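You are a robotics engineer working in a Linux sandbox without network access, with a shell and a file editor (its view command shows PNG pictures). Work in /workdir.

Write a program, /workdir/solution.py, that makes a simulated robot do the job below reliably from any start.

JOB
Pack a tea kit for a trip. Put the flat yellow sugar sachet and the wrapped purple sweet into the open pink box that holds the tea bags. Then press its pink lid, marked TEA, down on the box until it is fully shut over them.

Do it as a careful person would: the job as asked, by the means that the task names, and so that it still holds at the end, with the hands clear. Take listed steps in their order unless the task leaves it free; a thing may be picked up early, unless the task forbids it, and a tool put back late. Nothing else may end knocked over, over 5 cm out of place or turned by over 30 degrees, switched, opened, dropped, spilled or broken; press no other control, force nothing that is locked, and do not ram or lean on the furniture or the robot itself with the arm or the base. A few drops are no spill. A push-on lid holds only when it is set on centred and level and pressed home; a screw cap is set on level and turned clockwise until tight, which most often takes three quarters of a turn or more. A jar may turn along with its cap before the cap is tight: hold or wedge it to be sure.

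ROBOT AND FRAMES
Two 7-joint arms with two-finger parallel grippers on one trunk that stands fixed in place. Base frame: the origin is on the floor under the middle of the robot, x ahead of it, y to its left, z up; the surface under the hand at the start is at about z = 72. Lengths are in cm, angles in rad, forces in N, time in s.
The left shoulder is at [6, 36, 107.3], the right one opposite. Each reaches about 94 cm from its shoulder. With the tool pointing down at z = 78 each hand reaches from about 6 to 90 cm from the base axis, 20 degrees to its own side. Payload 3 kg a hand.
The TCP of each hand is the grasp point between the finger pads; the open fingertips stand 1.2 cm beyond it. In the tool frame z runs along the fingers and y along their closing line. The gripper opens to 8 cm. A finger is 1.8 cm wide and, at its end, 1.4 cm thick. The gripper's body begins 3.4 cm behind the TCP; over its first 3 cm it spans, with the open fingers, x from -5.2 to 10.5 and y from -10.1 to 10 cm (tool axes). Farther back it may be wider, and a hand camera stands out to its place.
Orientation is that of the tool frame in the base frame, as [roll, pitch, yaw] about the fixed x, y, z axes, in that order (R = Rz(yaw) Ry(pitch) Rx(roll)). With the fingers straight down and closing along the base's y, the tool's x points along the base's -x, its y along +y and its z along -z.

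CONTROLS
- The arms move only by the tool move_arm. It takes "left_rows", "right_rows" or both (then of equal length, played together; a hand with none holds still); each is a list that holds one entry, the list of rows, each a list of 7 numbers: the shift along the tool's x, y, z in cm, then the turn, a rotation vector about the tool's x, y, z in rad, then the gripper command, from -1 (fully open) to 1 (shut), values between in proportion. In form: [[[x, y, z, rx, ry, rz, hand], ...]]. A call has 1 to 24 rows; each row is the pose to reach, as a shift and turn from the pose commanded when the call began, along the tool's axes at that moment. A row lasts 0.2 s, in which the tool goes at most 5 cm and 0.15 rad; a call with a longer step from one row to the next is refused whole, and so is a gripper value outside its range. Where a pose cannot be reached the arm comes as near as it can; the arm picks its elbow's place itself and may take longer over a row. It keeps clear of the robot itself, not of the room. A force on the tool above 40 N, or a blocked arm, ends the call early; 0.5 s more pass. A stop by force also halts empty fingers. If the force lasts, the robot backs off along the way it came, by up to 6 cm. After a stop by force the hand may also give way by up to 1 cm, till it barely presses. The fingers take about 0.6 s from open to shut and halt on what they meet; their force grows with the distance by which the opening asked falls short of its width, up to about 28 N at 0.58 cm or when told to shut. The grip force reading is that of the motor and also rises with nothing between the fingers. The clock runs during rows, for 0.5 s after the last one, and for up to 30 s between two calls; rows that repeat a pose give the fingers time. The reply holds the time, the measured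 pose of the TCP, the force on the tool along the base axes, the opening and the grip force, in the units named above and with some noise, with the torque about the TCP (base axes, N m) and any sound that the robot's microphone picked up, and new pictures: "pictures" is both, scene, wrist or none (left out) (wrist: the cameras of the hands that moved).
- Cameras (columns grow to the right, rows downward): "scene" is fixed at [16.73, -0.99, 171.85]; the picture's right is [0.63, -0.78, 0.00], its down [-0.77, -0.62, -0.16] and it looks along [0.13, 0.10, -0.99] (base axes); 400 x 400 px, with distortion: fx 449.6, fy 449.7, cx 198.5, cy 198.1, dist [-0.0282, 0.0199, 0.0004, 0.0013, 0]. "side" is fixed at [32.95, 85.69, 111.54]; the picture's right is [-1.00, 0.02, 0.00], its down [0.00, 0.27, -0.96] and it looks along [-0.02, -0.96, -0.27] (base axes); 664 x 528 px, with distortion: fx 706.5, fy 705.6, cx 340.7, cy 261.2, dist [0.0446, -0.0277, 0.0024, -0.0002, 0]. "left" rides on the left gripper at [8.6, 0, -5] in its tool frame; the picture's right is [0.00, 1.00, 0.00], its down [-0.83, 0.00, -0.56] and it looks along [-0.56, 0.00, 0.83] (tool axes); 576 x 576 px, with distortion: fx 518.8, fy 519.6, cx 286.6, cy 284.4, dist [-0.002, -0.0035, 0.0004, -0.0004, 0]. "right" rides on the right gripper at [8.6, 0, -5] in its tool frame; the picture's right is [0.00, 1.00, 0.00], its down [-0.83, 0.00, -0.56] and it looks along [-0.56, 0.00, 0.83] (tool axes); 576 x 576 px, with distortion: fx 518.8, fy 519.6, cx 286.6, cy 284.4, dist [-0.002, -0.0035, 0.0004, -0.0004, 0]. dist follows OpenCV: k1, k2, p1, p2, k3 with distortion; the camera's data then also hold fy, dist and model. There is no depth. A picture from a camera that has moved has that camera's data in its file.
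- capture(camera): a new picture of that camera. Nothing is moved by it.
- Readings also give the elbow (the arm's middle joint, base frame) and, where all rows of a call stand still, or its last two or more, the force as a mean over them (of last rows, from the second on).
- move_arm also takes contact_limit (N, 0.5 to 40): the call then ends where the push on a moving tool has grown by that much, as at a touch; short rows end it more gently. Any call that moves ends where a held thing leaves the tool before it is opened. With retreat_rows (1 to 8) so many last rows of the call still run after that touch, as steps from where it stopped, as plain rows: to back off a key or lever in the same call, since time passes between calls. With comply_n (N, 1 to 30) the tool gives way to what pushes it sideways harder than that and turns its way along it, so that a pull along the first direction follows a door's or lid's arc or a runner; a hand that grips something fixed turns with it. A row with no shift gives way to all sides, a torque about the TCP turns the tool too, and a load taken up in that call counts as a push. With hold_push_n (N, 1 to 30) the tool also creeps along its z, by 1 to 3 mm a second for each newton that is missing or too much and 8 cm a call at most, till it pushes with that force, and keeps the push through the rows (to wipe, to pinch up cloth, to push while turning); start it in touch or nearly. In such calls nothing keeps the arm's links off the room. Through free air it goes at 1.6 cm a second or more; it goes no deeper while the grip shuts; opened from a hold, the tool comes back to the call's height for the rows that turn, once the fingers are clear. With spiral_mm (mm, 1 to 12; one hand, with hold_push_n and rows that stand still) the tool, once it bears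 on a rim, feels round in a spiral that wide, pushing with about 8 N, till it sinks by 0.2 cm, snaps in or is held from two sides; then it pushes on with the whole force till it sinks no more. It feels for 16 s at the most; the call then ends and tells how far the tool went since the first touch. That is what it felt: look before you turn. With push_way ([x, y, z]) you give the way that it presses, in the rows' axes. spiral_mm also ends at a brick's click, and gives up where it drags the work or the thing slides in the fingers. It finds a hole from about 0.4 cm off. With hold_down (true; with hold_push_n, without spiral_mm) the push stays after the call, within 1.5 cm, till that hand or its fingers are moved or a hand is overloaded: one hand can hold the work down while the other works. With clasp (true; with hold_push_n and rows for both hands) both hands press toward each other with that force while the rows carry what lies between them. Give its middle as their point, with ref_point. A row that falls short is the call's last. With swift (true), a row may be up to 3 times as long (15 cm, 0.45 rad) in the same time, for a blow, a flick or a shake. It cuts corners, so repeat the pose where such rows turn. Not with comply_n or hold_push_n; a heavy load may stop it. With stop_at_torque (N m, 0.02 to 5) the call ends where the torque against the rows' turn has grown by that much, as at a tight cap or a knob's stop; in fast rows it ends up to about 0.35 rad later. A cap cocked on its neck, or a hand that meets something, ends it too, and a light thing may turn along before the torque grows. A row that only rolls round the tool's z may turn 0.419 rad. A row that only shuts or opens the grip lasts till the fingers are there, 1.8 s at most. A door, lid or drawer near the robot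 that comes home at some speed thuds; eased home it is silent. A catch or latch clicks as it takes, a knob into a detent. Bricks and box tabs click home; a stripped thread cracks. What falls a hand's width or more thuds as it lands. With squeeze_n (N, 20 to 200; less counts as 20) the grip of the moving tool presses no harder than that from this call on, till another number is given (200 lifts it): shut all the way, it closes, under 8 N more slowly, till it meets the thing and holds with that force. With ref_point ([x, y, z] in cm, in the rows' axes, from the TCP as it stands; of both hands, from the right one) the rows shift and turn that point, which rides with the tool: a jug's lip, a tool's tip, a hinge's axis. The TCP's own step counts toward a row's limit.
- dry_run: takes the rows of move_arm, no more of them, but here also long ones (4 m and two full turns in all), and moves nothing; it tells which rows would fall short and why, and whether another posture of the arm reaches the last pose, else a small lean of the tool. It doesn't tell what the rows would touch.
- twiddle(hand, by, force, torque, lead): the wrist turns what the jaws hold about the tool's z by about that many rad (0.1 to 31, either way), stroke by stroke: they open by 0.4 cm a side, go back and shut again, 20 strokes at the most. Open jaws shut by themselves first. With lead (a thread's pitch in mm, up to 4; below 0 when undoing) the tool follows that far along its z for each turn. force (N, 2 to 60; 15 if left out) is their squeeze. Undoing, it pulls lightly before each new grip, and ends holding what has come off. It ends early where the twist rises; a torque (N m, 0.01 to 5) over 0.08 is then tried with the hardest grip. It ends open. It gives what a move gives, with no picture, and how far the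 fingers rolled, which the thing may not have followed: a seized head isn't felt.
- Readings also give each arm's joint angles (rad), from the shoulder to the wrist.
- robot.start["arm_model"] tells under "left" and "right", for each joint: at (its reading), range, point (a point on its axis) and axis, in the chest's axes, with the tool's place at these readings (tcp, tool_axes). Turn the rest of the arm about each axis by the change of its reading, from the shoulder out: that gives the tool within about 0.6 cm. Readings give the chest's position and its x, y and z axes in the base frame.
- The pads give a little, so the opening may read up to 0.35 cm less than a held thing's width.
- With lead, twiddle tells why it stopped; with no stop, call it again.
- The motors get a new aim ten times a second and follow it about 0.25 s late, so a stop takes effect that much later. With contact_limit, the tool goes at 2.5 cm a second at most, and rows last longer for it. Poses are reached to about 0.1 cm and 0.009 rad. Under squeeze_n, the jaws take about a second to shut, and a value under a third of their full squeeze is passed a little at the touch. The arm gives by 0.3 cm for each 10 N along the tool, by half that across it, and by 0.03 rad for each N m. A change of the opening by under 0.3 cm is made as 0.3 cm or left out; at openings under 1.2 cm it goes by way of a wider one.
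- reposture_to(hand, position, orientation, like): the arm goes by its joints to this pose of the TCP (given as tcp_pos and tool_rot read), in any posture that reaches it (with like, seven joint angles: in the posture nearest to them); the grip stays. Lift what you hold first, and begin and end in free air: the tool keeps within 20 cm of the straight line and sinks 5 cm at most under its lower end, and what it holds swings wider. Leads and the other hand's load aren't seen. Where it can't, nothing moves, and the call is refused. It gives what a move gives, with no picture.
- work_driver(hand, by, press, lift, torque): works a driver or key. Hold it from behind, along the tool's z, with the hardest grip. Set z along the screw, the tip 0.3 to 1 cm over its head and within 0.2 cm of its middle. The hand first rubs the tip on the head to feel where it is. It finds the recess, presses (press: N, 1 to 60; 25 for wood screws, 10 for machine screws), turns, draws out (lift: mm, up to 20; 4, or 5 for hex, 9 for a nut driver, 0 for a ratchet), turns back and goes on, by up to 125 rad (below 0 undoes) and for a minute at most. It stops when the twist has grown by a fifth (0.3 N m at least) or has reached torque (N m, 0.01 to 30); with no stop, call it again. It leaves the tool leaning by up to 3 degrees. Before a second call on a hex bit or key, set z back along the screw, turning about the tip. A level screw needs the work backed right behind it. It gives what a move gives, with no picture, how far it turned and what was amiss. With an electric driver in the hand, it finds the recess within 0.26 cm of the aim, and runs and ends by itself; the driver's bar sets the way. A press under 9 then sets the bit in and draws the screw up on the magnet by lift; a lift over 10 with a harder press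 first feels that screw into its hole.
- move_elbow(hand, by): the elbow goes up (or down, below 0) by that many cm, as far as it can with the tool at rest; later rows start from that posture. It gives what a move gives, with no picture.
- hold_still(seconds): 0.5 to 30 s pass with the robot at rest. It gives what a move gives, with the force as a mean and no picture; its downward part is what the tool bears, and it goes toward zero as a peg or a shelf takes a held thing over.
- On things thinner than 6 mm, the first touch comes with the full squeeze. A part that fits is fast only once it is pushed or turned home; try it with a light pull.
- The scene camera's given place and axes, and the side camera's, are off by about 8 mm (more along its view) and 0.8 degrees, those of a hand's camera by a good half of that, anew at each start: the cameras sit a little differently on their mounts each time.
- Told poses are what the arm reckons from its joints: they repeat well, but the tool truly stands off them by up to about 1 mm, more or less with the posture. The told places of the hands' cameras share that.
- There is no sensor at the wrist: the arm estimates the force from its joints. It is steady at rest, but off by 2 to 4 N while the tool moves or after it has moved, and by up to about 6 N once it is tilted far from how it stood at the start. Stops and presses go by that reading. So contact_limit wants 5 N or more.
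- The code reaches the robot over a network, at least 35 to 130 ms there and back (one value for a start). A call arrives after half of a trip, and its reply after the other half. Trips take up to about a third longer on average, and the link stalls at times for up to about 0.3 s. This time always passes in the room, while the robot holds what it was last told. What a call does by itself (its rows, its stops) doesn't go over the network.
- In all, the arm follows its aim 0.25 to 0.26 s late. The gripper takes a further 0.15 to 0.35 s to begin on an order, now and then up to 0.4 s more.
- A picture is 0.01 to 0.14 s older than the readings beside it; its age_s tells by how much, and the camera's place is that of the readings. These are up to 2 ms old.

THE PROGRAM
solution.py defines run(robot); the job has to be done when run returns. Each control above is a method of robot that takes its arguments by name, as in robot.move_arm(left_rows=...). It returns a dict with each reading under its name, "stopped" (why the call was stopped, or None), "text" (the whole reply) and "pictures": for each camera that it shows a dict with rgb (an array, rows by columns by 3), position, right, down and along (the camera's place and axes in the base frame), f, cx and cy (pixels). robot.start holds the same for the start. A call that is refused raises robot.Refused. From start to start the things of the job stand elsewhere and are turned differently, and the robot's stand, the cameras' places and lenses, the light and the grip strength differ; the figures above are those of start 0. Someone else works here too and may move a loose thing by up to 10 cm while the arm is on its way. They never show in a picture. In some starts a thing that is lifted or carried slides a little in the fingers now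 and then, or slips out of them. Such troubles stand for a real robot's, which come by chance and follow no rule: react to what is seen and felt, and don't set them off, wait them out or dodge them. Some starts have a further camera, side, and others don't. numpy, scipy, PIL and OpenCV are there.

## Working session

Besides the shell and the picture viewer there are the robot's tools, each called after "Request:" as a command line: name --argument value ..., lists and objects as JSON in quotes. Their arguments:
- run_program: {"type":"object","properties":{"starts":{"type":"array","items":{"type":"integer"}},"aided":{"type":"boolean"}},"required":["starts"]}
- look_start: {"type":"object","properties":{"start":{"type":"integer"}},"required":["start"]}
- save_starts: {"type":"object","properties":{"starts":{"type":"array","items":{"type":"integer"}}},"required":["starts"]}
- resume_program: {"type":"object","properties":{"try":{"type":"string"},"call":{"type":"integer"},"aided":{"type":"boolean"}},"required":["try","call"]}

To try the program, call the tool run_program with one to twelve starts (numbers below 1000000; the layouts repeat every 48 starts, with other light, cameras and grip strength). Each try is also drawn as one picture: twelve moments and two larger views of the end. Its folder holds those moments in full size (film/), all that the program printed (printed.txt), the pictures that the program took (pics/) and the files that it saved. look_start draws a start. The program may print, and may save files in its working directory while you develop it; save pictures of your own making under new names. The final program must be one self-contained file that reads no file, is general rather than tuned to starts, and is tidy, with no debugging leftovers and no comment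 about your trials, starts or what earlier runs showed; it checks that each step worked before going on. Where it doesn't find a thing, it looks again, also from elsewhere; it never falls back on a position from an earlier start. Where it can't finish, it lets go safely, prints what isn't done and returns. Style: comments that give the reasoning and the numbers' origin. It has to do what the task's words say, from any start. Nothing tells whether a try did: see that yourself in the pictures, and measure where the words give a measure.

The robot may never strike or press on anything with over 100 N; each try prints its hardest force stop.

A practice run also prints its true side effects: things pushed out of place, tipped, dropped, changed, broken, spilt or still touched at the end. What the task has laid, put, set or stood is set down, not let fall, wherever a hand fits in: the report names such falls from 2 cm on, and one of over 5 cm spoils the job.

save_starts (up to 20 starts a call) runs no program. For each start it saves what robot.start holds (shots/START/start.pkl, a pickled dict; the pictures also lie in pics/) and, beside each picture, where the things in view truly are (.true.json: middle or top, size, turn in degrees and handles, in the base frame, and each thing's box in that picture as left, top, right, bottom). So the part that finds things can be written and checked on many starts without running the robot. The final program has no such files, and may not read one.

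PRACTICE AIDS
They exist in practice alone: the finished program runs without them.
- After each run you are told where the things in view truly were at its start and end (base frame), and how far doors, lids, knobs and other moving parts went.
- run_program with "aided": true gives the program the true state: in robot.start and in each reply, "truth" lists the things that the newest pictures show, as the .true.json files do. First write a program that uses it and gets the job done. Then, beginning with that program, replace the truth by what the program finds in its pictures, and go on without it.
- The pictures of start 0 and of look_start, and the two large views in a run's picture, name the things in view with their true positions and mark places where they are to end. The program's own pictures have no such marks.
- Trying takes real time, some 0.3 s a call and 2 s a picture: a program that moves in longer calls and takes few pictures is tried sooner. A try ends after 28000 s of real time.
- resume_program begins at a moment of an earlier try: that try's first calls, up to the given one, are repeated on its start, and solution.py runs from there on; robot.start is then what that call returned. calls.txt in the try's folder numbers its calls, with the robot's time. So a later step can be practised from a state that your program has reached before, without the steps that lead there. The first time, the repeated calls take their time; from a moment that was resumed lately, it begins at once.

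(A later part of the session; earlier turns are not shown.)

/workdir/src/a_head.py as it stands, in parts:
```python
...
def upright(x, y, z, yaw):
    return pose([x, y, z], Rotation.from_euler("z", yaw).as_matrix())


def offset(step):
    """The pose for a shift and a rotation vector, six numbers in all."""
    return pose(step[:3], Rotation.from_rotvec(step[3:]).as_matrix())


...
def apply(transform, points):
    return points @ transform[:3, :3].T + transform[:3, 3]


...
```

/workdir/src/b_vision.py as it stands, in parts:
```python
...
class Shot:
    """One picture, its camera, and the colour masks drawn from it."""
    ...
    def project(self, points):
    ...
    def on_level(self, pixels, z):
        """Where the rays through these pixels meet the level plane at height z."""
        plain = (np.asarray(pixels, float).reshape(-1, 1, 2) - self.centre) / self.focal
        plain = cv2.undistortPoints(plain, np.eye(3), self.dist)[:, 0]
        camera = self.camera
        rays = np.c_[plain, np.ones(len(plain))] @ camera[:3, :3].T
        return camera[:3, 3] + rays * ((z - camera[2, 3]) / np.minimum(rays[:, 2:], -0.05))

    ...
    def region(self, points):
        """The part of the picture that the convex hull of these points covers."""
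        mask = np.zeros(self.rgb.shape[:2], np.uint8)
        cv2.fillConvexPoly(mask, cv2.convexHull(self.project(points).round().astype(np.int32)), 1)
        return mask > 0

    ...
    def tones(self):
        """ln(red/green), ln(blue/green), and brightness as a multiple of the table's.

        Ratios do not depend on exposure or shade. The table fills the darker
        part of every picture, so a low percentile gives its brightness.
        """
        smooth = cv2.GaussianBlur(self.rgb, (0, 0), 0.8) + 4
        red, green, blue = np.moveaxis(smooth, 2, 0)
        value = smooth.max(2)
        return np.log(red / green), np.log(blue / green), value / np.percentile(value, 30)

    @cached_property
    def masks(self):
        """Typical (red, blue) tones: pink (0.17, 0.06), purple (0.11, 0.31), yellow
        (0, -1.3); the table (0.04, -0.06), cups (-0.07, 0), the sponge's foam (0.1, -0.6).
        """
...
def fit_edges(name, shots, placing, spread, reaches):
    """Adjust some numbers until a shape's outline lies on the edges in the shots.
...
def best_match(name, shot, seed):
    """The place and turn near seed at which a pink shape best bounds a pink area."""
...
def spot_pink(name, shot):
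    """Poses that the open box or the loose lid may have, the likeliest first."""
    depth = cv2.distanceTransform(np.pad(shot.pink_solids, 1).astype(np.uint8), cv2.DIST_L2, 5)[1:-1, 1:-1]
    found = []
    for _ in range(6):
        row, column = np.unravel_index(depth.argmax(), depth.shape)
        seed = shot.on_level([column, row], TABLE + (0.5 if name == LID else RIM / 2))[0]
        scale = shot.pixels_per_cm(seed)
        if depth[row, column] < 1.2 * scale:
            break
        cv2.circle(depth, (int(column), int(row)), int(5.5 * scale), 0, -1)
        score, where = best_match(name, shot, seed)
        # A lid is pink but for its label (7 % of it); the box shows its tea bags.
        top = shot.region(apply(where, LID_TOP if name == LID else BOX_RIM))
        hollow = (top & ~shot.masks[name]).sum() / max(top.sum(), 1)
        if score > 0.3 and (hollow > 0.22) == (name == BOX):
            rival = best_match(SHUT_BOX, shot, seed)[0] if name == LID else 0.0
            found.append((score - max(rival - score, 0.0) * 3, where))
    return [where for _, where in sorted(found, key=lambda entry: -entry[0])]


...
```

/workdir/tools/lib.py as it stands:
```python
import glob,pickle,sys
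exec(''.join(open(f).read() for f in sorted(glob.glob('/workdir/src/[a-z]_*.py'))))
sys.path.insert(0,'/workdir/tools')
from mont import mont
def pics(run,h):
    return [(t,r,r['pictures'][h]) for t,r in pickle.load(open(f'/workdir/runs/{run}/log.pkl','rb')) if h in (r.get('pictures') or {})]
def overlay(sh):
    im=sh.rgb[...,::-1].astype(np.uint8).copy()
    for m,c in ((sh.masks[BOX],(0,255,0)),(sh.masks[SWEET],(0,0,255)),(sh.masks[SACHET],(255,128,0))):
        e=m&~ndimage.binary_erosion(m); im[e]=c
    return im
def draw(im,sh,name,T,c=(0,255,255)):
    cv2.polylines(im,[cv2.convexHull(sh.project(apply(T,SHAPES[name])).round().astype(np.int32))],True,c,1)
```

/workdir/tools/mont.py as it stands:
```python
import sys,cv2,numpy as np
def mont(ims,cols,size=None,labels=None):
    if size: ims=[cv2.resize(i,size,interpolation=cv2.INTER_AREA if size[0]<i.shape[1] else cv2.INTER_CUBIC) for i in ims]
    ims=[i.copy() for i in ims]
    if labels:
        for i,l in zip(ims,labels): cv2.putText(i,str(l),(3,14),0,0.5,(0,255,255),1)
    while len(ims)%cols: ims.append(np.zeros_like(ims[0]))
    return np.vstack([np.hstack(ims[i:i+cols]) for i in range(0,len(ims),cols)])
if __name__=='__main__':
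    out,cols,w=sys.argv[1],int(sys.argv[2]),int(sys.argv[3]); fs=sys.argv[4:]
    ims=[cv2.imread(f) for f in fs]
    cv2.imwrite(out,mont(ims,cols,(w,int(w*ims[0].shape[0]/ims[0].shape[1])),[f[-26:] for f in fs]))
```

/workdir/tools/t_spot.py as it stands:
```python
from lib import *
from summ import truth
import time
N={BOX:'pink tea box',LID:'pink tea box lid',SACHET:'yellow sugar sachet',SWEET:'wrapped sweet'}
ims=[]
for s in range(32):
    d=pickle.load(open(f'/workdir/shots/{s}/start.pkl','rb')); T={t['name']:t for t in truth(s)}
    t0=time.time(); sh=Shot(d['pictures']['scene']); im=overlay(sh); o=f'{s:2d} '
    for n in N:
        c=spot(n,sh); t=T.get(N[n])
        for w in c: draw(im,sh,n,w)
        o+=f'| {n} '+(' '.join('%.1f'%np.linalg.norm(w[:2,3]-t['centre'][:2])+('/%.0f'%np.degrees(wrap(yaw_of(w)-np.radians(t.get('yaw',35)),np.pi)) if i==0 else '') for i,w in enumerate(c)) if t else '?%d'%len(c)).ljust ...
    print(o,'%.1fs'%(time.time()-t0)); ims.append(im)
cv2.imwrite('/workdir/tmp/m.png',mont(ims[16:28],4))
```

View /workdir/tmp/m.png

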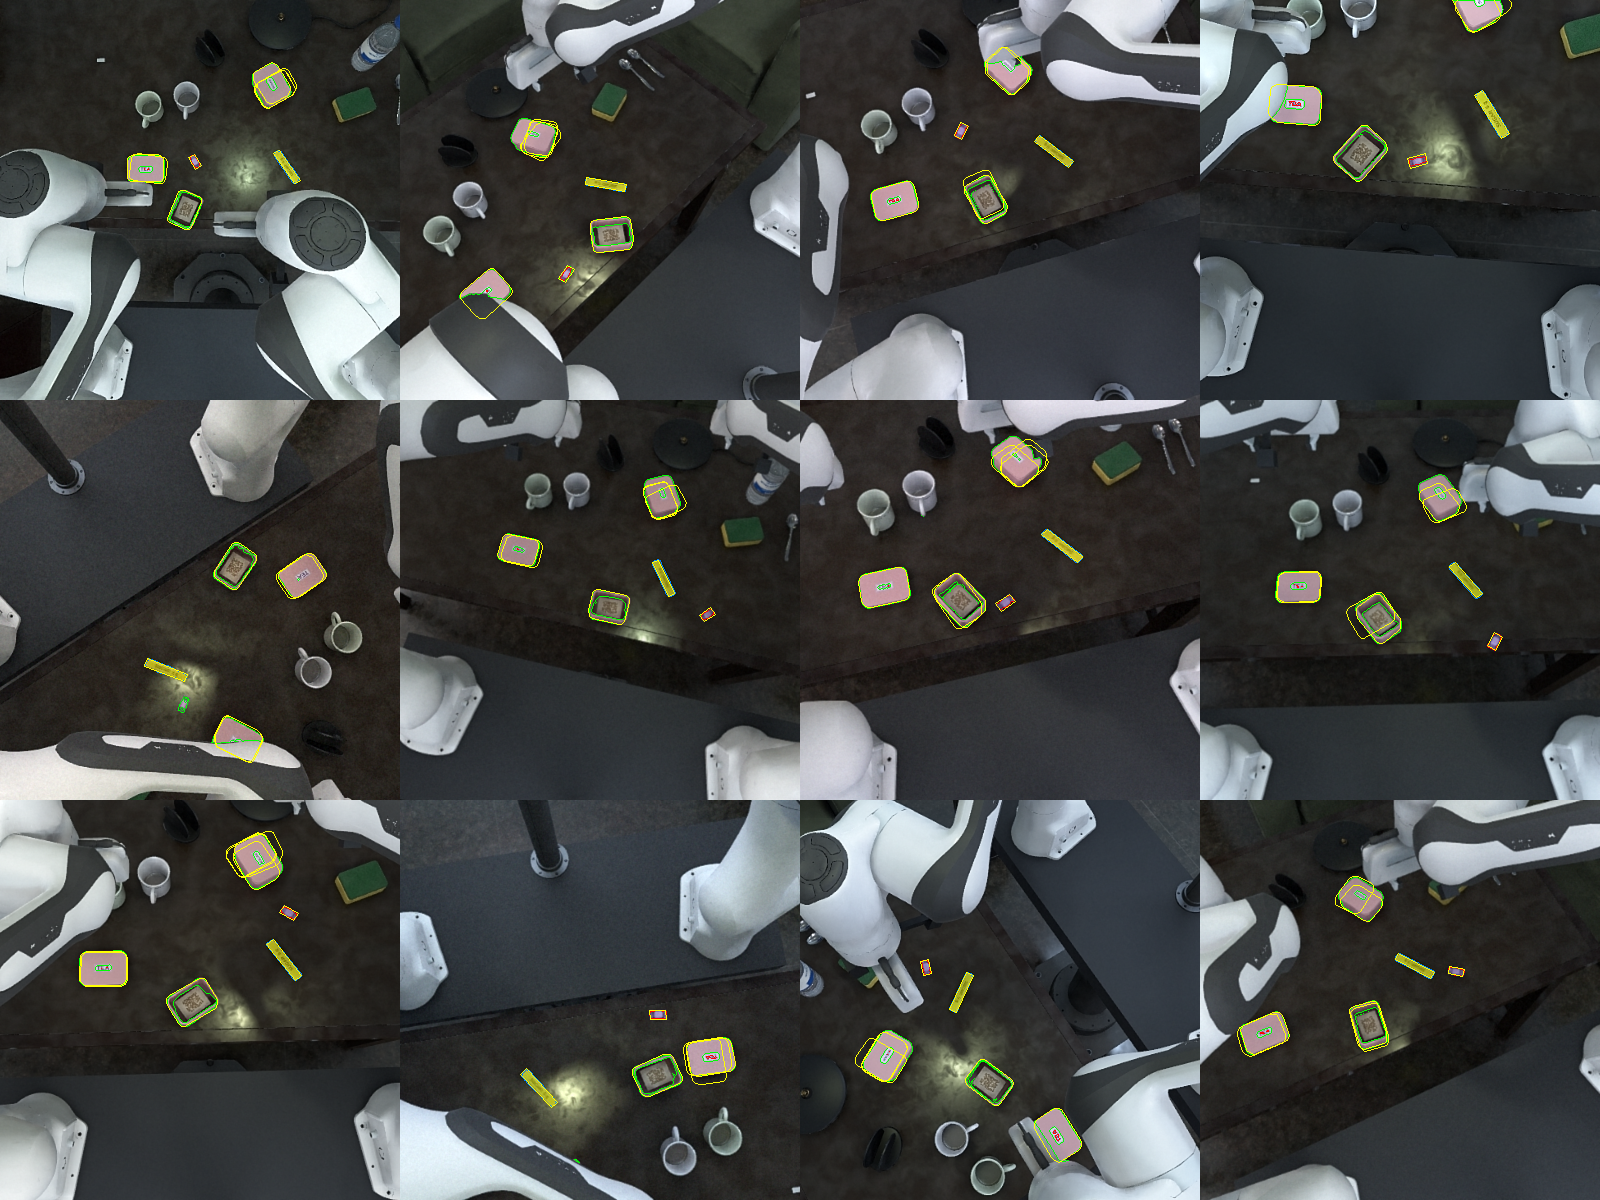

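```bash
cd /workdir; python3 - <<'E'
s=open('src/b_vision.py').read()
s=s.replace('''        Ratios do not depend on exposure or shade. The table fills the darker
        part of every picture, so a low percentile gives its brightness.
        """
        smooth = cv2.GaussianBlur(self.rgb, (0, 0), 0.8) + 4
        red, green, blue = np.moveaxis(smooth, 2, 0)
        value = smooth.max(2)
        return np.log(red / green), np.log(blue / green), value / np.percentile(value, 30)
''','''        Ratios do not depend on exposure or shade. The table fills the darker
        part of every picture, so that part gives its brightness and the
        camera's colour cast; as sheen tints it too, only 70 % is taken out.
        """
        smooth = cv2.GaussianBlur(self.rgb, (0, 0), 0.8) + 4
        value = smooth.max(2)
        light = value / np.percentile(value, 25)
        red, blue = np.log(smooth[..., 0] / smooth[..., 1]), np.log(smooth[..., 2] / smooth[..., 1])
        table = light < 1.2
        return (red - 0.7 * (np.median(red[table]) - 0.03),
                blue - 0.7 * (np.median(blue[table]) + 0.06), light)
''')
s=s.replace('''        cv2.circle(depth, (int(column), int(row)), int(5.5 * scale), 0, -1)
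        score, where = best_match(name, shot, seed)
''','''        score, where = best_match(name, shot, seed)
        cv2.circle(depth, (int(column), int(row)), int(4 * scale), 0, -1)
        depth[shot.region(apply(where, SHAPES[name]))] = 0
''')
open('src/b_vision.py','w').write(s)
E
cd tools; python3 t_spot.py | awk 'NR==1||NR==4||NR==6||NR==9||NR==11||NR>=17' | cut -c1-110; cat > t_dims.py <<'E'
from lib import *
def calib(shots,T0):
    def placing(n,sh):
        return sh.told@np.linalg.inv(offset(n[3:]))@np.linalg.inv(sh.told)@T0@upright(n[0],n[1],0,n[2])
    n,s=fit_edges(BOX,shots,placing,[2,2,.3,.5,.5,.5,.01,.01,.01],(30,15,6,3,2)); print(np.round(n,3),np.round(s,2)); return offset(n[3:])
V=[p for t,r,p in pics('004_start11','right')]
M=calib([Shot(p) for p in V[:3]+V[-2:]],upright(50.3,2.3,72,np.radians(-22)))
V=[p for t,r,p in pics('003_start1','right')]
M=calib([Shot(p) for p in [V[0]]+V[2:6]],upright(33.6,14.6,72,np.radians(-49)))
ims=[]
for p in V[7:10]:
    sh=Shot(p,M); c=max(cv2.findContours((sh.rgb[...,0]-sh.rgb[...,2]>0.5*np.percentile(sh.rgb[...,0]-sh.rgb[...,2],99)).astype(np.uint8),0,1)[0],key=len)
    for z in (0.1,0.3,0.5):
        P=sh.on_level(c[:,0],72+z); P=apply(np.linalg.inv(upright(35,-10,72,np.radians(35))),P); print(z,P.min(0).round(2),P.max(0).round(2))
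d=pickle.load(open('/workdir/runs/003_start1/log.pkl','rb'))
p=[r for t,r in d if t=='side'][0]['pictures']['side']; sh=Shot(p); q=sh.project(np.array([35,-10,81.]))
cv2.imwrite('/workdir/tmp/a.png',cv2.resize(p['rgb'][int(q[1])-50:int(q[1])+40,int(q[0])-80:int(q[0])+80,::-1],None,fx=5,fy=5,interpolation=cv2.INTER_CUBIC))
E
python3 t_dims.py
```

```text
 0 | tea box 0.7/-4 39.5   | lid 1.2/0 42.4    | sachet 1.1/-1        | sweet 1.3/-1         0.4s
 3 | tea box 2.1/-1 3.9    | lid 2.3/0 2.9     | sachet 5.0/13        | sweet 2.2/2          0.3s
 5 | tea box 0.5/5         | lid 0.6/0 42.2    | sachet 0.6/-1        | sweet 0.8/-2         0.3s
 8 | tea box 2.2/0 50.6 50.9| lid 2.3/0 43.8    | sachet 2.5/0         | sweet 2.5/1          0.4s
10 | tea box 1.5/-3        | lid 2.1/0         | sachet 2.0/-0        | sweet 2.6/2          0.3s
16 | tea box 1.0/2         | lid 1.3/0 43.3    | sachet 0.7/-1        | sweet 1.0/2          0.3s
17 | tea box 1.6/1 32.0    | lid 42.2/30 41.6  | sachet 1.4/-1        | sweet 1.4/-1         0.3s
18 | tea box 1.7/4 33.2    | lid 1.8/0         | sachet 2.0/0         | sweet 1.8/-1         0.3s
19 | tea box 0.7/-1 16.5   | lid 41.0/-60      | sachet 0.5/-0        | sweet 0.6/0          0.3s
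20 | tea box 0.7/2 39.0    | lid 0.6/0         | sachet 1.0/0         | sweet 0.9/-0         0.3s
21 | tea box 0.6/-1        | lid 0.8/0 42.0 42.5 40.8| sachet 0.9/-0        | sweet 1.0/2          0.5s
22 | tea box 1.9/0         | lid 2.0/0 42.9 42.5 41.3| sachet 2.3/0         | sweet 2.0/-2         0.4s
23 | tea box 0.8/3         | lid 1.1/0 42.8 42.1 41.1| sachet 0.5/-1        | sweet 0.5/-0         0.4s
24 | tea box 1.0/6 34.9    | lid 1.0/0 41.8 40.8| sachet 1.3/1         | sweet 1.4/-1         0.4s
25 | tea box 2.2/3         | lid 2.2/0         | sachet 2.4/-0        | sweet 2.0/-0         0.2s
26 | tea box 0.8/2         | lid 0.8/0 41.7    | sachet 0.3/1         | sweet 0.3/-0         0.3s
27 | tea box 1.7/-1 34.3   | lid 1.8/0 43.9 43.8 42.8| sachet 1.8/-0        | sweet 2.0/-2         0.5s
28 | tea box 0.9/2         | lid 0.9/0         | sachet 0.8/6         | sweet 0.9/3          0.2s
29 | tea box 1.2/1         | lid 1.4/0 40.1    | sachet 1.0/0         | sweet 1.0/-2         0.3s
30 | tea box 0.8/2         | lid 43.3/38 43.7 42.2 0.6| sachet 1.1/-0        | sweet 1.0/-1         0.5s
31 | tea box 0.4/-3        | lid 0.4/0 42.1    | sachet 0.5/0         | sweet 0.4/0          0.4s
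[ 0.064 -0.014  0.011  0.521  0.299 -0.226  0.009  0.008  0.001] [1.   1.   1.   0.99 1.  ]
[ 0.033  0.016 -0.011 -0.177 -0.019  0.193 -0.008 -0.01  -0.005] [1.   0.92 0.77 1.   1.  ]
0.1 [-4.92 -1.    0.1 ] [5.35 0.93 0.1 ]
0.3 [-4.99 -0.99  0.3 ] [5.15 0.92 0.3 ]
0.5 [-5.07 -0.98  0.5 ] [4.96 0.91 0.5 ]
0.1 [-4.96 -0.97  0.1 ] [5.37 0.95 0.1 ]
0.3 [-5.03 -0.95  0.3 ] [5.12 0.93 0.3 ]
0.5 [-5.1  -0.94  0.5 ] [4.86 0.91 0.5 ]
0.1 [-4.98 -0.92  0.1 ] [4.12 1.   0.1 ]
0.3 [-5.09 -0.89  0.3 ] [3.71 0.96 0.3 ]
0.5 [-5.21 -0.87  0.5 ] [3.3  0.92 0.5 ]
```

```bash
cd /workdir; ls; ls runs src tools; cat src/a_head.py
```

```text
pics
runs
shots
solution.py
src
start0
tmp
tools
runs:
003_start1
004_start11
005_start11
006_start11
007_start11

src:
a_head.py
b_vision.py

tools:
base.py
col.py
e1.py
e2.py
e3.py
e4.py
e5.py
lib.py
mont.py
shape.py
shape2.py
shape3.py
summ.py
summ2.py
t_dims.py
t_spot.py
"""Pack the tea kit: sugar sachet and sweet into the open tea box, then shut its lid.

The scene camera only says roughly where things are. Everything that needs
precision is measured with a hand camera, whose mounting error is first
calibrated on the tea box. The lid has about 1 mm of play on the box, so a
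held thing and the box are measured in one and the same picture just before
they meet. Lengths are in cm, angles in rad, forces in N.
"""
from functools import cached_property

import cv2
import numpy as np
from scipy import ndimage
from scipy.spatial.transform import Rotation

SACHET, SWEET, LID, BOX, SHUT_BOX = "sachet", "sweet", "lid", "tea box", "shut box"

TABLE = 72.0            # from the task; each grasp feels for the exact height
RIM = 4.6               # the box's height
LID_HEIGHT = 1.1
SHUT_HEIGHT = 5.0       # the lid's skirt reaches 0.7 down over the rim


# ------------------------------------------------------------------ geometry

def pose(position, rotation):
    result = np.eye(4)
    result[:3, :3], result[:3, 3] = rotation, position
    return result


def upright(x, y, z, yaw):
    return pose([x, y, z], Rotation.from_euler("z", yaw).as_matrix())


def offset(step):
    """The pose for a shift and a rotation vector, six numbers in all."""
    return pose(step[:3], Rotation.from_rotvec(step[3:]).as_matrix())


def step_of(transform):
    return np.r_[transform[:3, 3], Rotation.from_matrix(transform[:3, :3]).as_rotvec()]


def apply(transform, points):
    return points @ transform[:3, :3].T + transform[:3, 3]


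def yaw_of(transform):
    return np.arctan2(transform[1, 0], transform[0, 0])


def wrap(angle, period=2 * np.pi):
    return (angle + period / 2) % period - period / 2


def ring(length, width, radius, z, facets=6):
    """A rectangle with rounded corners, level at height z."""
    points = []
    for quarter, (sx, sy) in enumerate(((1, 1), (-1, 1), (-1, -1), (1, -1))):
        for angle in (quarter + np.linspace(0, 1, facets + 1)) * np.pi / 2:
            points.append([sx * (length / 2 - radius) + radius * np.cos(angle),
                           sy * (width / 2 - radius) + radius * np.sin(angle), z])
    return np.array(points)


# Convex outlines, measured in close-up pictures. Each thing's origin is the
# middle of its underside and its x runs along its length.
BOX_RIM = ring(9.2, 6.6, 1.2, RIM - 0.03)
BOX_FOOT = ring(9.2, 6.6, 1.2, 0.6)             # below this the wall curves inward
LID_TOP = ring(10.0, 7.4, 1.6, LID_HEIGHT - 0.08, 4)
LID_SHAPE = np.vstack([ring(9.9, 7.3, 1.55, 0.0, 4), LID_TOP])
SHAPES = {
    BOX: np.vstack([BOX_FOOT, BOX_RIM]),
    LID: LID_SHAPE,
    SHUT_BOX: np.vstack([BOX_FOOT, LID_SHAPE + [0, 0, SHUT_HEIGHT - LID_HEIGHT]]),
    SACHET: np.vstack([ring(10.0, 1.8, 0.0, 0.2, 0), ring(10.0, 1.8, 0.0, 0.45, 0)]),
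    SWEET: np.vstack([ring(3.6, 2.0, 0.0, 0.55, 0), ring(1.8, 1.6, 0.0, 1.1, 0)]),
}
```

```bash
cd /workdir; cat src/b_vision.py; cat tools/lib.py; cat tools/t_dims.py; cat tools/base.py
```

```text
# -------------------------------------------------------------------- vision

def sample(image, pixels, outside=0.0):
    return ndimage.map_coordinates(image, [pixels[..., 1], pixels[..., 0]], order=1, cval=outside)


class Shot:
    """One picture, its camera, and the colour masks drawn from it."""

    def __init__(self, picture, mount=None):
        self.rgb = np.asarray(picture["rgb"], np.float32)
        axes = np.column_stack([picture["right"], picture["down"], picture["along"]])
        self.told = pose(picture["position"], Rotation.from_matrix(axes).as_matrix())
        self.mount = np.eye(4) if mount is None else mount
        self.focal = np.array([picture["f"], picture.get("fy", picture["f"])], float)
        self.centre = np.array([picture["cx"], picture["cy"]], float)
        self.dist = np.array(picture.get("dist", np.zeros(5)), float)

    @property
    def camera(self):
        return self.told @ self.mount

    def project(self, points):
        camera = self.camera
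        local = (points - camera[:3, 3]) @ camera[:3, :3]
        depth = np.maximum(local[..., 2], 0.1)
        x, y = (np.clip(local[..., i] / depth, -1.5, 1.5) for i in (0, 1))
        k1, k2, p1, p2, k3 = self.dist
        r2 = x * x + y * y
        scale = 1 + r2 * (k1 + r2 * (k2 + r2 * k3))
        return np.stack([x * scale + 2 * p1 * x * y + p2 * (r2 + 2 * x * x),
                         y * scale + 2 * p2 * x * y + p1 * (r2 + 2 * y * y)], -1) * self.focal + self.centre

    def on_level(self, pixels, z):
        """Where the rays through these pixels meet the level plane at height z."""
        plain = (np.asarray(pixels, float).reshape(-1, 1, 2) - self.centre) / self.focal
        plain = cv2.undistortPoints(plain, np.eye(3), self.dist)[:, 0]
        camera = self.camera
        rays = np.c_[plain, np.ones(len(plain))] @ camera[:3, :3].T
        return camera[:3, 3] + rays * ((z - camera[2, 3]) / np.minimum(rays[:, 2:], -0.05))

    def pixels_per_cm(self, point):
        return self.focal[0] / np.linalg.norm(point - self.camera[:3, 3])

    def holds(self, pixels, border=0):
        size = np.array(self.rgb.shape[1::-1])
        return ((pixels >= border) & (pixels <= size - 1 - border)).all(-1)

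    def region(self, points):
        """The part of the picture that the convex hull of these points covers."""
        mask = np.zeros(self.rgb.shape[:2], np.uint8)
        cv2.fillConvexPoly(mask, cv2.convexHull(self.project(points).round().astype(np.int32)), 1)
        return mask > 0

    @cached_property
    def tones(self):
        """ln(red/green), ln(blue/green), and brightness as a multiple of the table's.

        Ratios do not depend on exposure or shade. The table fills the darker
        part of every picture, so that part gives its brightness and the
        camera's colour cast; as sheen tints it too, only 70 % is taken out.
        """
        smooth = cv2.GaussianBlur(self.rgb, (0, 0), 0.8) + 4
        value = smooth.max(2)
        light = value / np.percentile(value, 25)
        red, blue = np.log(smooth[..., 0] / smooth[..., 1]), np.log(smooth[..., 2] / smooth[..., 1])
        table = light < 1.2
        return (red - 0.7 * (np.median(red[table]) - 0.03),
                blue - 0.7 * (np.median(blue[table]) + 0.06), light)

    @cached_property
    def masks(self):
        """Typical (red, blue) tones: pink (0.17, 0.06), purple (0.11, 0.31), yellow
        (0, -1.3); the table (0.04, -0.06), cups (-0.07, 0), the sponge's foam (0.1, -0.6).
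        """
        red, blue, light = self.tones
        pink = (red > 0.06) & (red + blue > 0.11) & (blue > -0.05) & (blue < red + 0.04) & (light > 1.6)
        purple = (red > 0.0) & (blue > 0.17) & (blue > red + 0.07) & (light > 1.4)
        yellow = (abs(red) < 0.16) & (blue < -0.8) & (light > 1.4)
        return {BOX: pink, LID: pink, SHUT_BOX: pink, SWEET: purple, SACHET: yellow}

    @cached_property
    def pink_solids(self):
        """Pink things as filled areas: labels and the box's inside count too."""
        closed = cv2.morphologyEx(self.masks[BOX].astype(np.uint8), cv2.MORPH_CLOSE, np.ones((5, 5)))
        return ndimage.binary_fill_holes(closed)

    def silhouette(self, name, where, spacing):
        """Points of a shape (its own frame) on its outline in the picture, and outward normals."""
        shape = SHAPES[name]
        pixels = self.project(apply(where, shape))
        first = cv2.convexHull(pixels.astype(np.float32), returnPoints=False)[:, 0]
        second = np.roll(first, -1)
        sides = pixels[second] - pixels[first]
        lengths = np.linalg.norm(sides, axis=1) + 1e-9
        ends = np.cumsum(lengths)
        along = np.arange(spacing / 2, ends[-1], spacing)
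        side = np.searchsorted(ends, along)
        left = ((ends[side] - along) / lengths[side])[:, None]
        normals = np.c_[sides[side, 1], -sides[side, 0]] / lengths[side, None]
        return shape[first[side]] * left + shape[second[side]] * (1 - left), normals

    def edges(self, name, where, reach):
        """Look up to reach pixels across a shape's outline for its true edge.

        Far searches use the colour mask, which shading inside the thing cannot
        mislead; near ones use the picture itself, for a fraction of a pixel.
        Returns outline points, normals, edge pixels, and how many were in view.
        """
        points, normals = self.silhouette(name, where, 5.0)
        pixels = self.project(apply(where, points))
        seen = self.holds(pixels, 8)
        points, normals, pixels = points[seen], normals[seen], pixels[seen]
        mask = self.masks[name].astype(np.float32)
        if reach > 4:
            image, least = cv2.GaussianBlur(self.pink_solids.astype(np.float32) if name != SACHET else mask,
                                            (0, 0), 1.5), 0.3
        else:
            image, least = self.rgb[..., 0] - (self.rgb[..., 2] if name == SACHET else 0), 10.0
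        across = np.arange(-reach - 2.5, reach + 2.6, 0.5)
        profile = sample(image, pixels[:, None] + normals[:, None] * across[:, None], np.nan)
        fall = np.nan_to_num(profile[:, :-4] - profile[:, 4:])
        peak = np.argmax(fall[:, 3:-3], axis=1) + 3
        window = peak[:, None] + np.arange(-3, 4)
        weight = np.take_along_axis(fall, window, 1)
        height = weight[:, 3]
        weight = np.maximum(weight - height[:, None] / 2, 1e-9)
        found = pixels + normals * ((weight * across[window + 2]).sum(1) / weight.sum(1))[:, None]
        inside = np.maximum(sample(mask, found - 2 * normals), sample(mask, found - 6 * normals))
        good = (height > least) & (inside > 0.5) & (sample(mask, found + 5 * normals) < 0.5)
        return points[good], normals[good], found[good], len(points)


def fit_edges(name, shots, placing, spread, reaches):
    """Adjust some numbers until a shape's outline lies on the edges in the shots.

    placing(numbers, shot) gives the shape's pose; the numbers start at zero and
    are expected within spread of it. Returns them and, for each shot, the share
    of the outline in view that has an edge within 1.5 pixels.
    """
    spread = np.asarray(spread, float)
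    numbers = np.zeros(len(spread))

    def gaps(trial):
        return [((shot.project(apply(placing(trial, shot), points)) - found) * normals).sum(1)
                for shot, (points, normals, found, _) in zip(shots, edges)]

    for reach in reaches:
        edges = [shot.edges(name, placing(numbers, shot), reach) for shot in shots]
        for _ in range(4):
            gap = np.concatenate(gaps(numbers))
            slope = np.column_stack([(np.concatenate(gaps(numbers + nudge)) - gap) / 1e-4
                                     for nudge in 1e-4 * np.eye(len(numbers))])
            # Cauchy weights: edges of other things nearby must not pull.
            weight = 1 / (1 + (gap / max(0.7, reach / 4)) ** 2)
            numbers = numbers - np.linalg.solve(slope.T @ (slope * weight[:, None]) + np.diag(spread ** -2),
                                                slope.T @ (gap * weight) + numbers / spread ** 2)
    return numbers, [(abs(gap) < 1.5).sum() / max(edge[3], 30) for gap, edge in zip(gaps(numbers), edges)]


# How far a pose may give in a fit: x, y, z, then turns about them. A thing on
# the table is level, but the arm's told pose is off by up to 1 mm.
STANDING = (2, 2, 0.02, 0.001, 0.001, 0.5)
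LOOSE = (2, 2, 0.5, 0.05, 0.05, 0.5)


def fit(name, shot, guess, spread=STANDING, reaches=(24, 12, 6, 3, 2)):
    numbers, (support,) = fit_edges(name, [shot], lambda step, _: guess @ offset(step), spread, reaches)
    return guess @ offset(numbers), support


def best_match(name, shot, seed):
    """The place and turn near seed at which a pink shape best bounds a pink area."""
    solid = shot.pink_solids.astype(np.float32)
    scale = shot.pixels_per_cm(seed)
    grid = np.arange(-3, 3.1, 0.3)
    shifts = np.array([[x, y, 0] for x in grid for y in grid])
    best = (-np.inf, None)
    for yaw in np.radians(np.arange(0, 180, 7.5)):
        where = upright(seed[0], seed[1], TABLE, yaw)
        points, normals = shot.silhouette(name, where, 0.8 * scale)
        pixels = shot.project(apply(where, points) + shifts[:, None])
        across = normals * max(0.3 * scale, 1.5)
        score = (sample(solid, pixels - across, 0.5) - sample(solid, pixels + across, 0.5)).mean(1)
        if score.max() > best[0]:
            best = (score.max(), upright(*(where[:3, 3] + shifts[score.argmax()]), yaw))
    return best


def spot_pink(name, shot):
    """Poses that the open box or the loose lid may have, the likeliest first."""
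    depth = cv2.distanceTransform(np.pad(shot.pink_solids, 1).astype(np.uint8), cv2.DIST_L2, 5)[1:-1, 1:-1]
    found = []
    for _ in range(6):
        row, column = np.unravel_index(depth.argmax(), depth.shape)
        seed = shot.on_level([column, row], TABLE + (0.5 if name == LID else RIM / 2))[0]
        scale = shot.pixels_per_cm(seed)
        if depth[row, column] < 1.2 * scale:
            break
        score, where = best_match(name, shot, seed)
        cv2.circle(depth, (int(column), int(row)), int(4 * scale), 0, -1)
        depth[shot.region(apply(where, SHAPES[name]))] = 0
        # A lid is pink but for its label (7 % of it); the box shows its tea bags.
        top = shot.region(apply(where, LID_TOP if name == LID else BOX_RIM))
        hollow = (top & ~shot.masks[name]).sum() / max(top.sum(), 1)
        if score > 0.3 and (hollow > 0.22) == (name == BOX):
            rival = best_match(SHUT_BOX, shot, seed)[0] if name == LID else 0.0
            found.append((score - max(rival - score, 0.0) * 3, where))
    return [where for _, where in sorted(found, key=lambda entry: -entry[0])]


def spot_small(name, shot, base=TABLE):
    """Poses that the sachet or the sweet may have, the best match in size first."""
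    length, width, area, height = (10.0, 1.8, 17.0, 0.35) if name == SACHET else (3.6, 2.0, 6.0, 0.6)
    mask = cv2.morphologyEx(shot.masks[name].astype(np.uint8), cv2.MORPH_CLOSE, np.ones((3, 3)))
    found = []
    for contour in cv2.findContours(mask, cv2.RETR_EXTERNAL, cv2.CHAIN_APPROX_NONE)[0]:
        if len(contour) < 12:
            continue
        outline = shot.on_level(contour[:, 0], base + height)[:, :2].astype(np.float32)
        moments = cv2.moments(outline)
        if not 0.2 * area < moments["m00"] < 2.0 * area or on_label(shot, contour[:, 0]):
            continue
        yaw = 0.5 * np.arctan2(2 * moments["mu11"], moments["mu20"] - moments["mu02"])
        axes = np.array([[np.cos(yaw), np.sin(yaw)], [-np.sin(yaw), np.cos(yaw)]])
        low, high = (outline @ axes.T).min(0), (outline @ axes.T).max(0)
        misfit = abs(np.log((high - low) / [length, width])).sum()
        if misfit < 1.2:
            found.append((misfit, upright(*((low + high) / 2 @ axes), base, yaw)))
    return [where for _, where in sorted(found, key=lambda entry: entry[0])]


def on_label(shot, contour):
    """The labels' print is purple too, but unlike the sweet it has white all round it."""
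    middle = contour.mean(0)
    around = middle + (contour - middle) * 1.3
    return np.median(sample(shot.tones[2], around)) > 1.2 * np.median(sample(shot.tones[2], contour.astype(float))) + 0.8


def spot(name, shot):
    return spot_pink(name, shot) if name in (BOX, LID) else spot_small(name, shot)


import glob,pickle,sys
exec(''.join(open(f).read() for f in sorted(glob.glob('/workdir/src/[a-z]_*.py'))))
sys.path.insert(0,'/workdir/tools')
from mont import mont
def pics(run,h):
    return [(t,r,r['pictures'][h]) for t,r in pickle.load(open(f'/workdir/runs/{run}/log.pkl','rb')) if h in (r.get('pictures') or {})]
def overlay(sh):
    im=sh.rgb[...,::-1].astype(np.uint8).copy()
    for m,c in ((sh.masks[BOX],(0,255,0)),(sh.masks[SWEET],(0,0,255)),(sh.masks[SACHET],(255,128,0))):
        e=m&~ndimage.binary_erosion(m); im[e]=c
    return im
def draw(im,sh,name,T,c=(0,255,255)):
    cv2.polylines(im,[cv2.convexHull(sh.project(apply(T,SHAPES[name])).round().astype(np.int32))],True,c,1)
from lib import *
def calib(shots,T0):
    def placing(n,sh):
        return sh.told@np.linalg.inv(offset(n[3:]))@np.linalg.inv(sh.told)@T0@upright(n[0],n[1],0,n[2])
    n,s=fit_edges(BOX,shots,placing,[2,2,.3,.5,.5,.5,.01,.01,.01],(30,15,6,3,2)); print(np.round(n,3),np.round(s,2)); return offset(n[3:])
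V=[p for t,r,p in pics('004_start11','right')]
M=calib([Shot(p) for p in V[:3]+V[-2:]],upright(50.3,2.3,72,np.radians(-22)))
V=[p for t,r,p in pics('003_start1','right')]
M=calib([Shot(p) for p in [V[0]]+V[2:6]],upright(33.6,14.6,72,np.radians(-49)))
ims=[]
for p in V[7:10]:
    sh=Shot(p,M); c=max(cv2.findContours((sh.rgb[...,0]-sh.rgb[...,2]>0.5*np.percentile(sh.rgb[...,0]-sh.rgb[...,2],99)).astype(np.uint8),0,1)[0],key=len)
    for z in (0.1,0.3,0.5):
        P=sh.on_level(c[:,0],72+z); P=apply(np.linalg.inv(upright(35,-10,72,np.radians(35))),P); print(z,P.min(0).round(2),P.max(0).round(2))
d=pickle.load(open('/workdir/runs/003_start1/log.pkl','rb'))
p=[r for t,r in d if t=='side'][0]['pictures']['side']; sh=Shot(p); q=sh.project(np.array([35,-10,81.]))
cv2.imwrite('/workdir/tmp/a.png',cv2.resize(p['rgb'][int(q[1])-50:int(q[1])+40,int(q[0])-80:int(q[0])+80,::-1],None,fx=5,fy=5,interpolation=cv2.INTER_CUBIC))
import numpy as np, cv2, pickle
from scipy.spatial.transform import Rotation as Rot
def down(yaw, pitch=0.0):
    # tool x heading = yaw
    c,s=np.cos(yaw),np.sin(yaw)
    R=np.array([[c,s,0],[s,-c,0],[0,0,-1.]])
    return R@Rot.from_rotvec([0,pitch,0]).as_matrix()
class Bot:
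    def __init__(s,robot):
        s.r=robot; s.last=robot.start; s.g={'left':-1.,'right':-1.}; s.log=[]
    def pose(s,h):
        return np.array(s.last[h+'_tcp_pos'],float), Rot.from_euler('xyz',s.last[h+'_tool_rot']).as_matrix()
    def note(s,r,tag=''):
        s.last=r; s.log.append((tag,r))
        return r
    def go(s,h,p=None,R=None,w=None,step=4.0,hold=0,tag='',**kw):
        if w is not None: s.g[h]=1-w/4.
        while True:
            p0,R0=s.pose(h)
            pp=p0 if p is None else np.array(p,float); RR=R0 if R is None else R
            d=R0.T@(pp-p0); rv=Rot.from_matrix(R0.T@RR).as_rotvec()
            n=max(1,int(np.ceil(max(np.linalg.norm(d)/step,np.linalg.norm(rv)/0.14))))
            m=min(n,24-hold)
            rows=[[*map(float,d*k/n),*map(float,rv*k/n),s.g[h]] for k in range(1,m+1)]
            rows+= [rows[-1]]*hold
            k2=dict(kw)
            if m<n: k2.pop('pictures',None)
            r=s.note(s.r.move_arm(**{h+'_rows':[rows]},**k2),tag)
            p1,R1=s.pose(h)
            if m==n or r['stopped']:
                print(tag,h,'t',r['time'],'pos',p1,'err',np.round(p1-pp,2),'rot',np.round(Rot.from_matrix(R1@RR.T).as_rotvec(),3),'F',r[h+'_ft_force'],'w',r[h+'_grip_width'],r[h+'_gripper_force'],'j',r[h+'_joint angles'],r['stopped'] or '',[l for l in r['text'].split('\n') if 'sound' in l.lower() or 'hear' in l.lower()] or '')
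                return r
    def save(s): pickle.dump(s.log,open('log.pkl','wb'))
def things(r):
    T={}
    tr=r['truth']
    if isinstance(tr,dict): tr=tr.get('things',tr)
    for t in tr:
        if 'centre' in t: T.setdefault(t['name'],t)
    return T
def axis(t):
    if 'corners' in t:
        c=np.array(t['corners']);e=[np.linalg.norm(c[i]-c[(i+1)%4]) for i in range(2)]
        i=int(np.argmax(e)); v=c[i]-c[i+1]+c[(i+3)%4]-c[(i+2)%4]
        return np.arctan2(v[1],v[0])
    return np.radians(t['yaw'])
def near(a,b): return b+((a-b+np.pi/2)%np.pi-np.pi/2)
```

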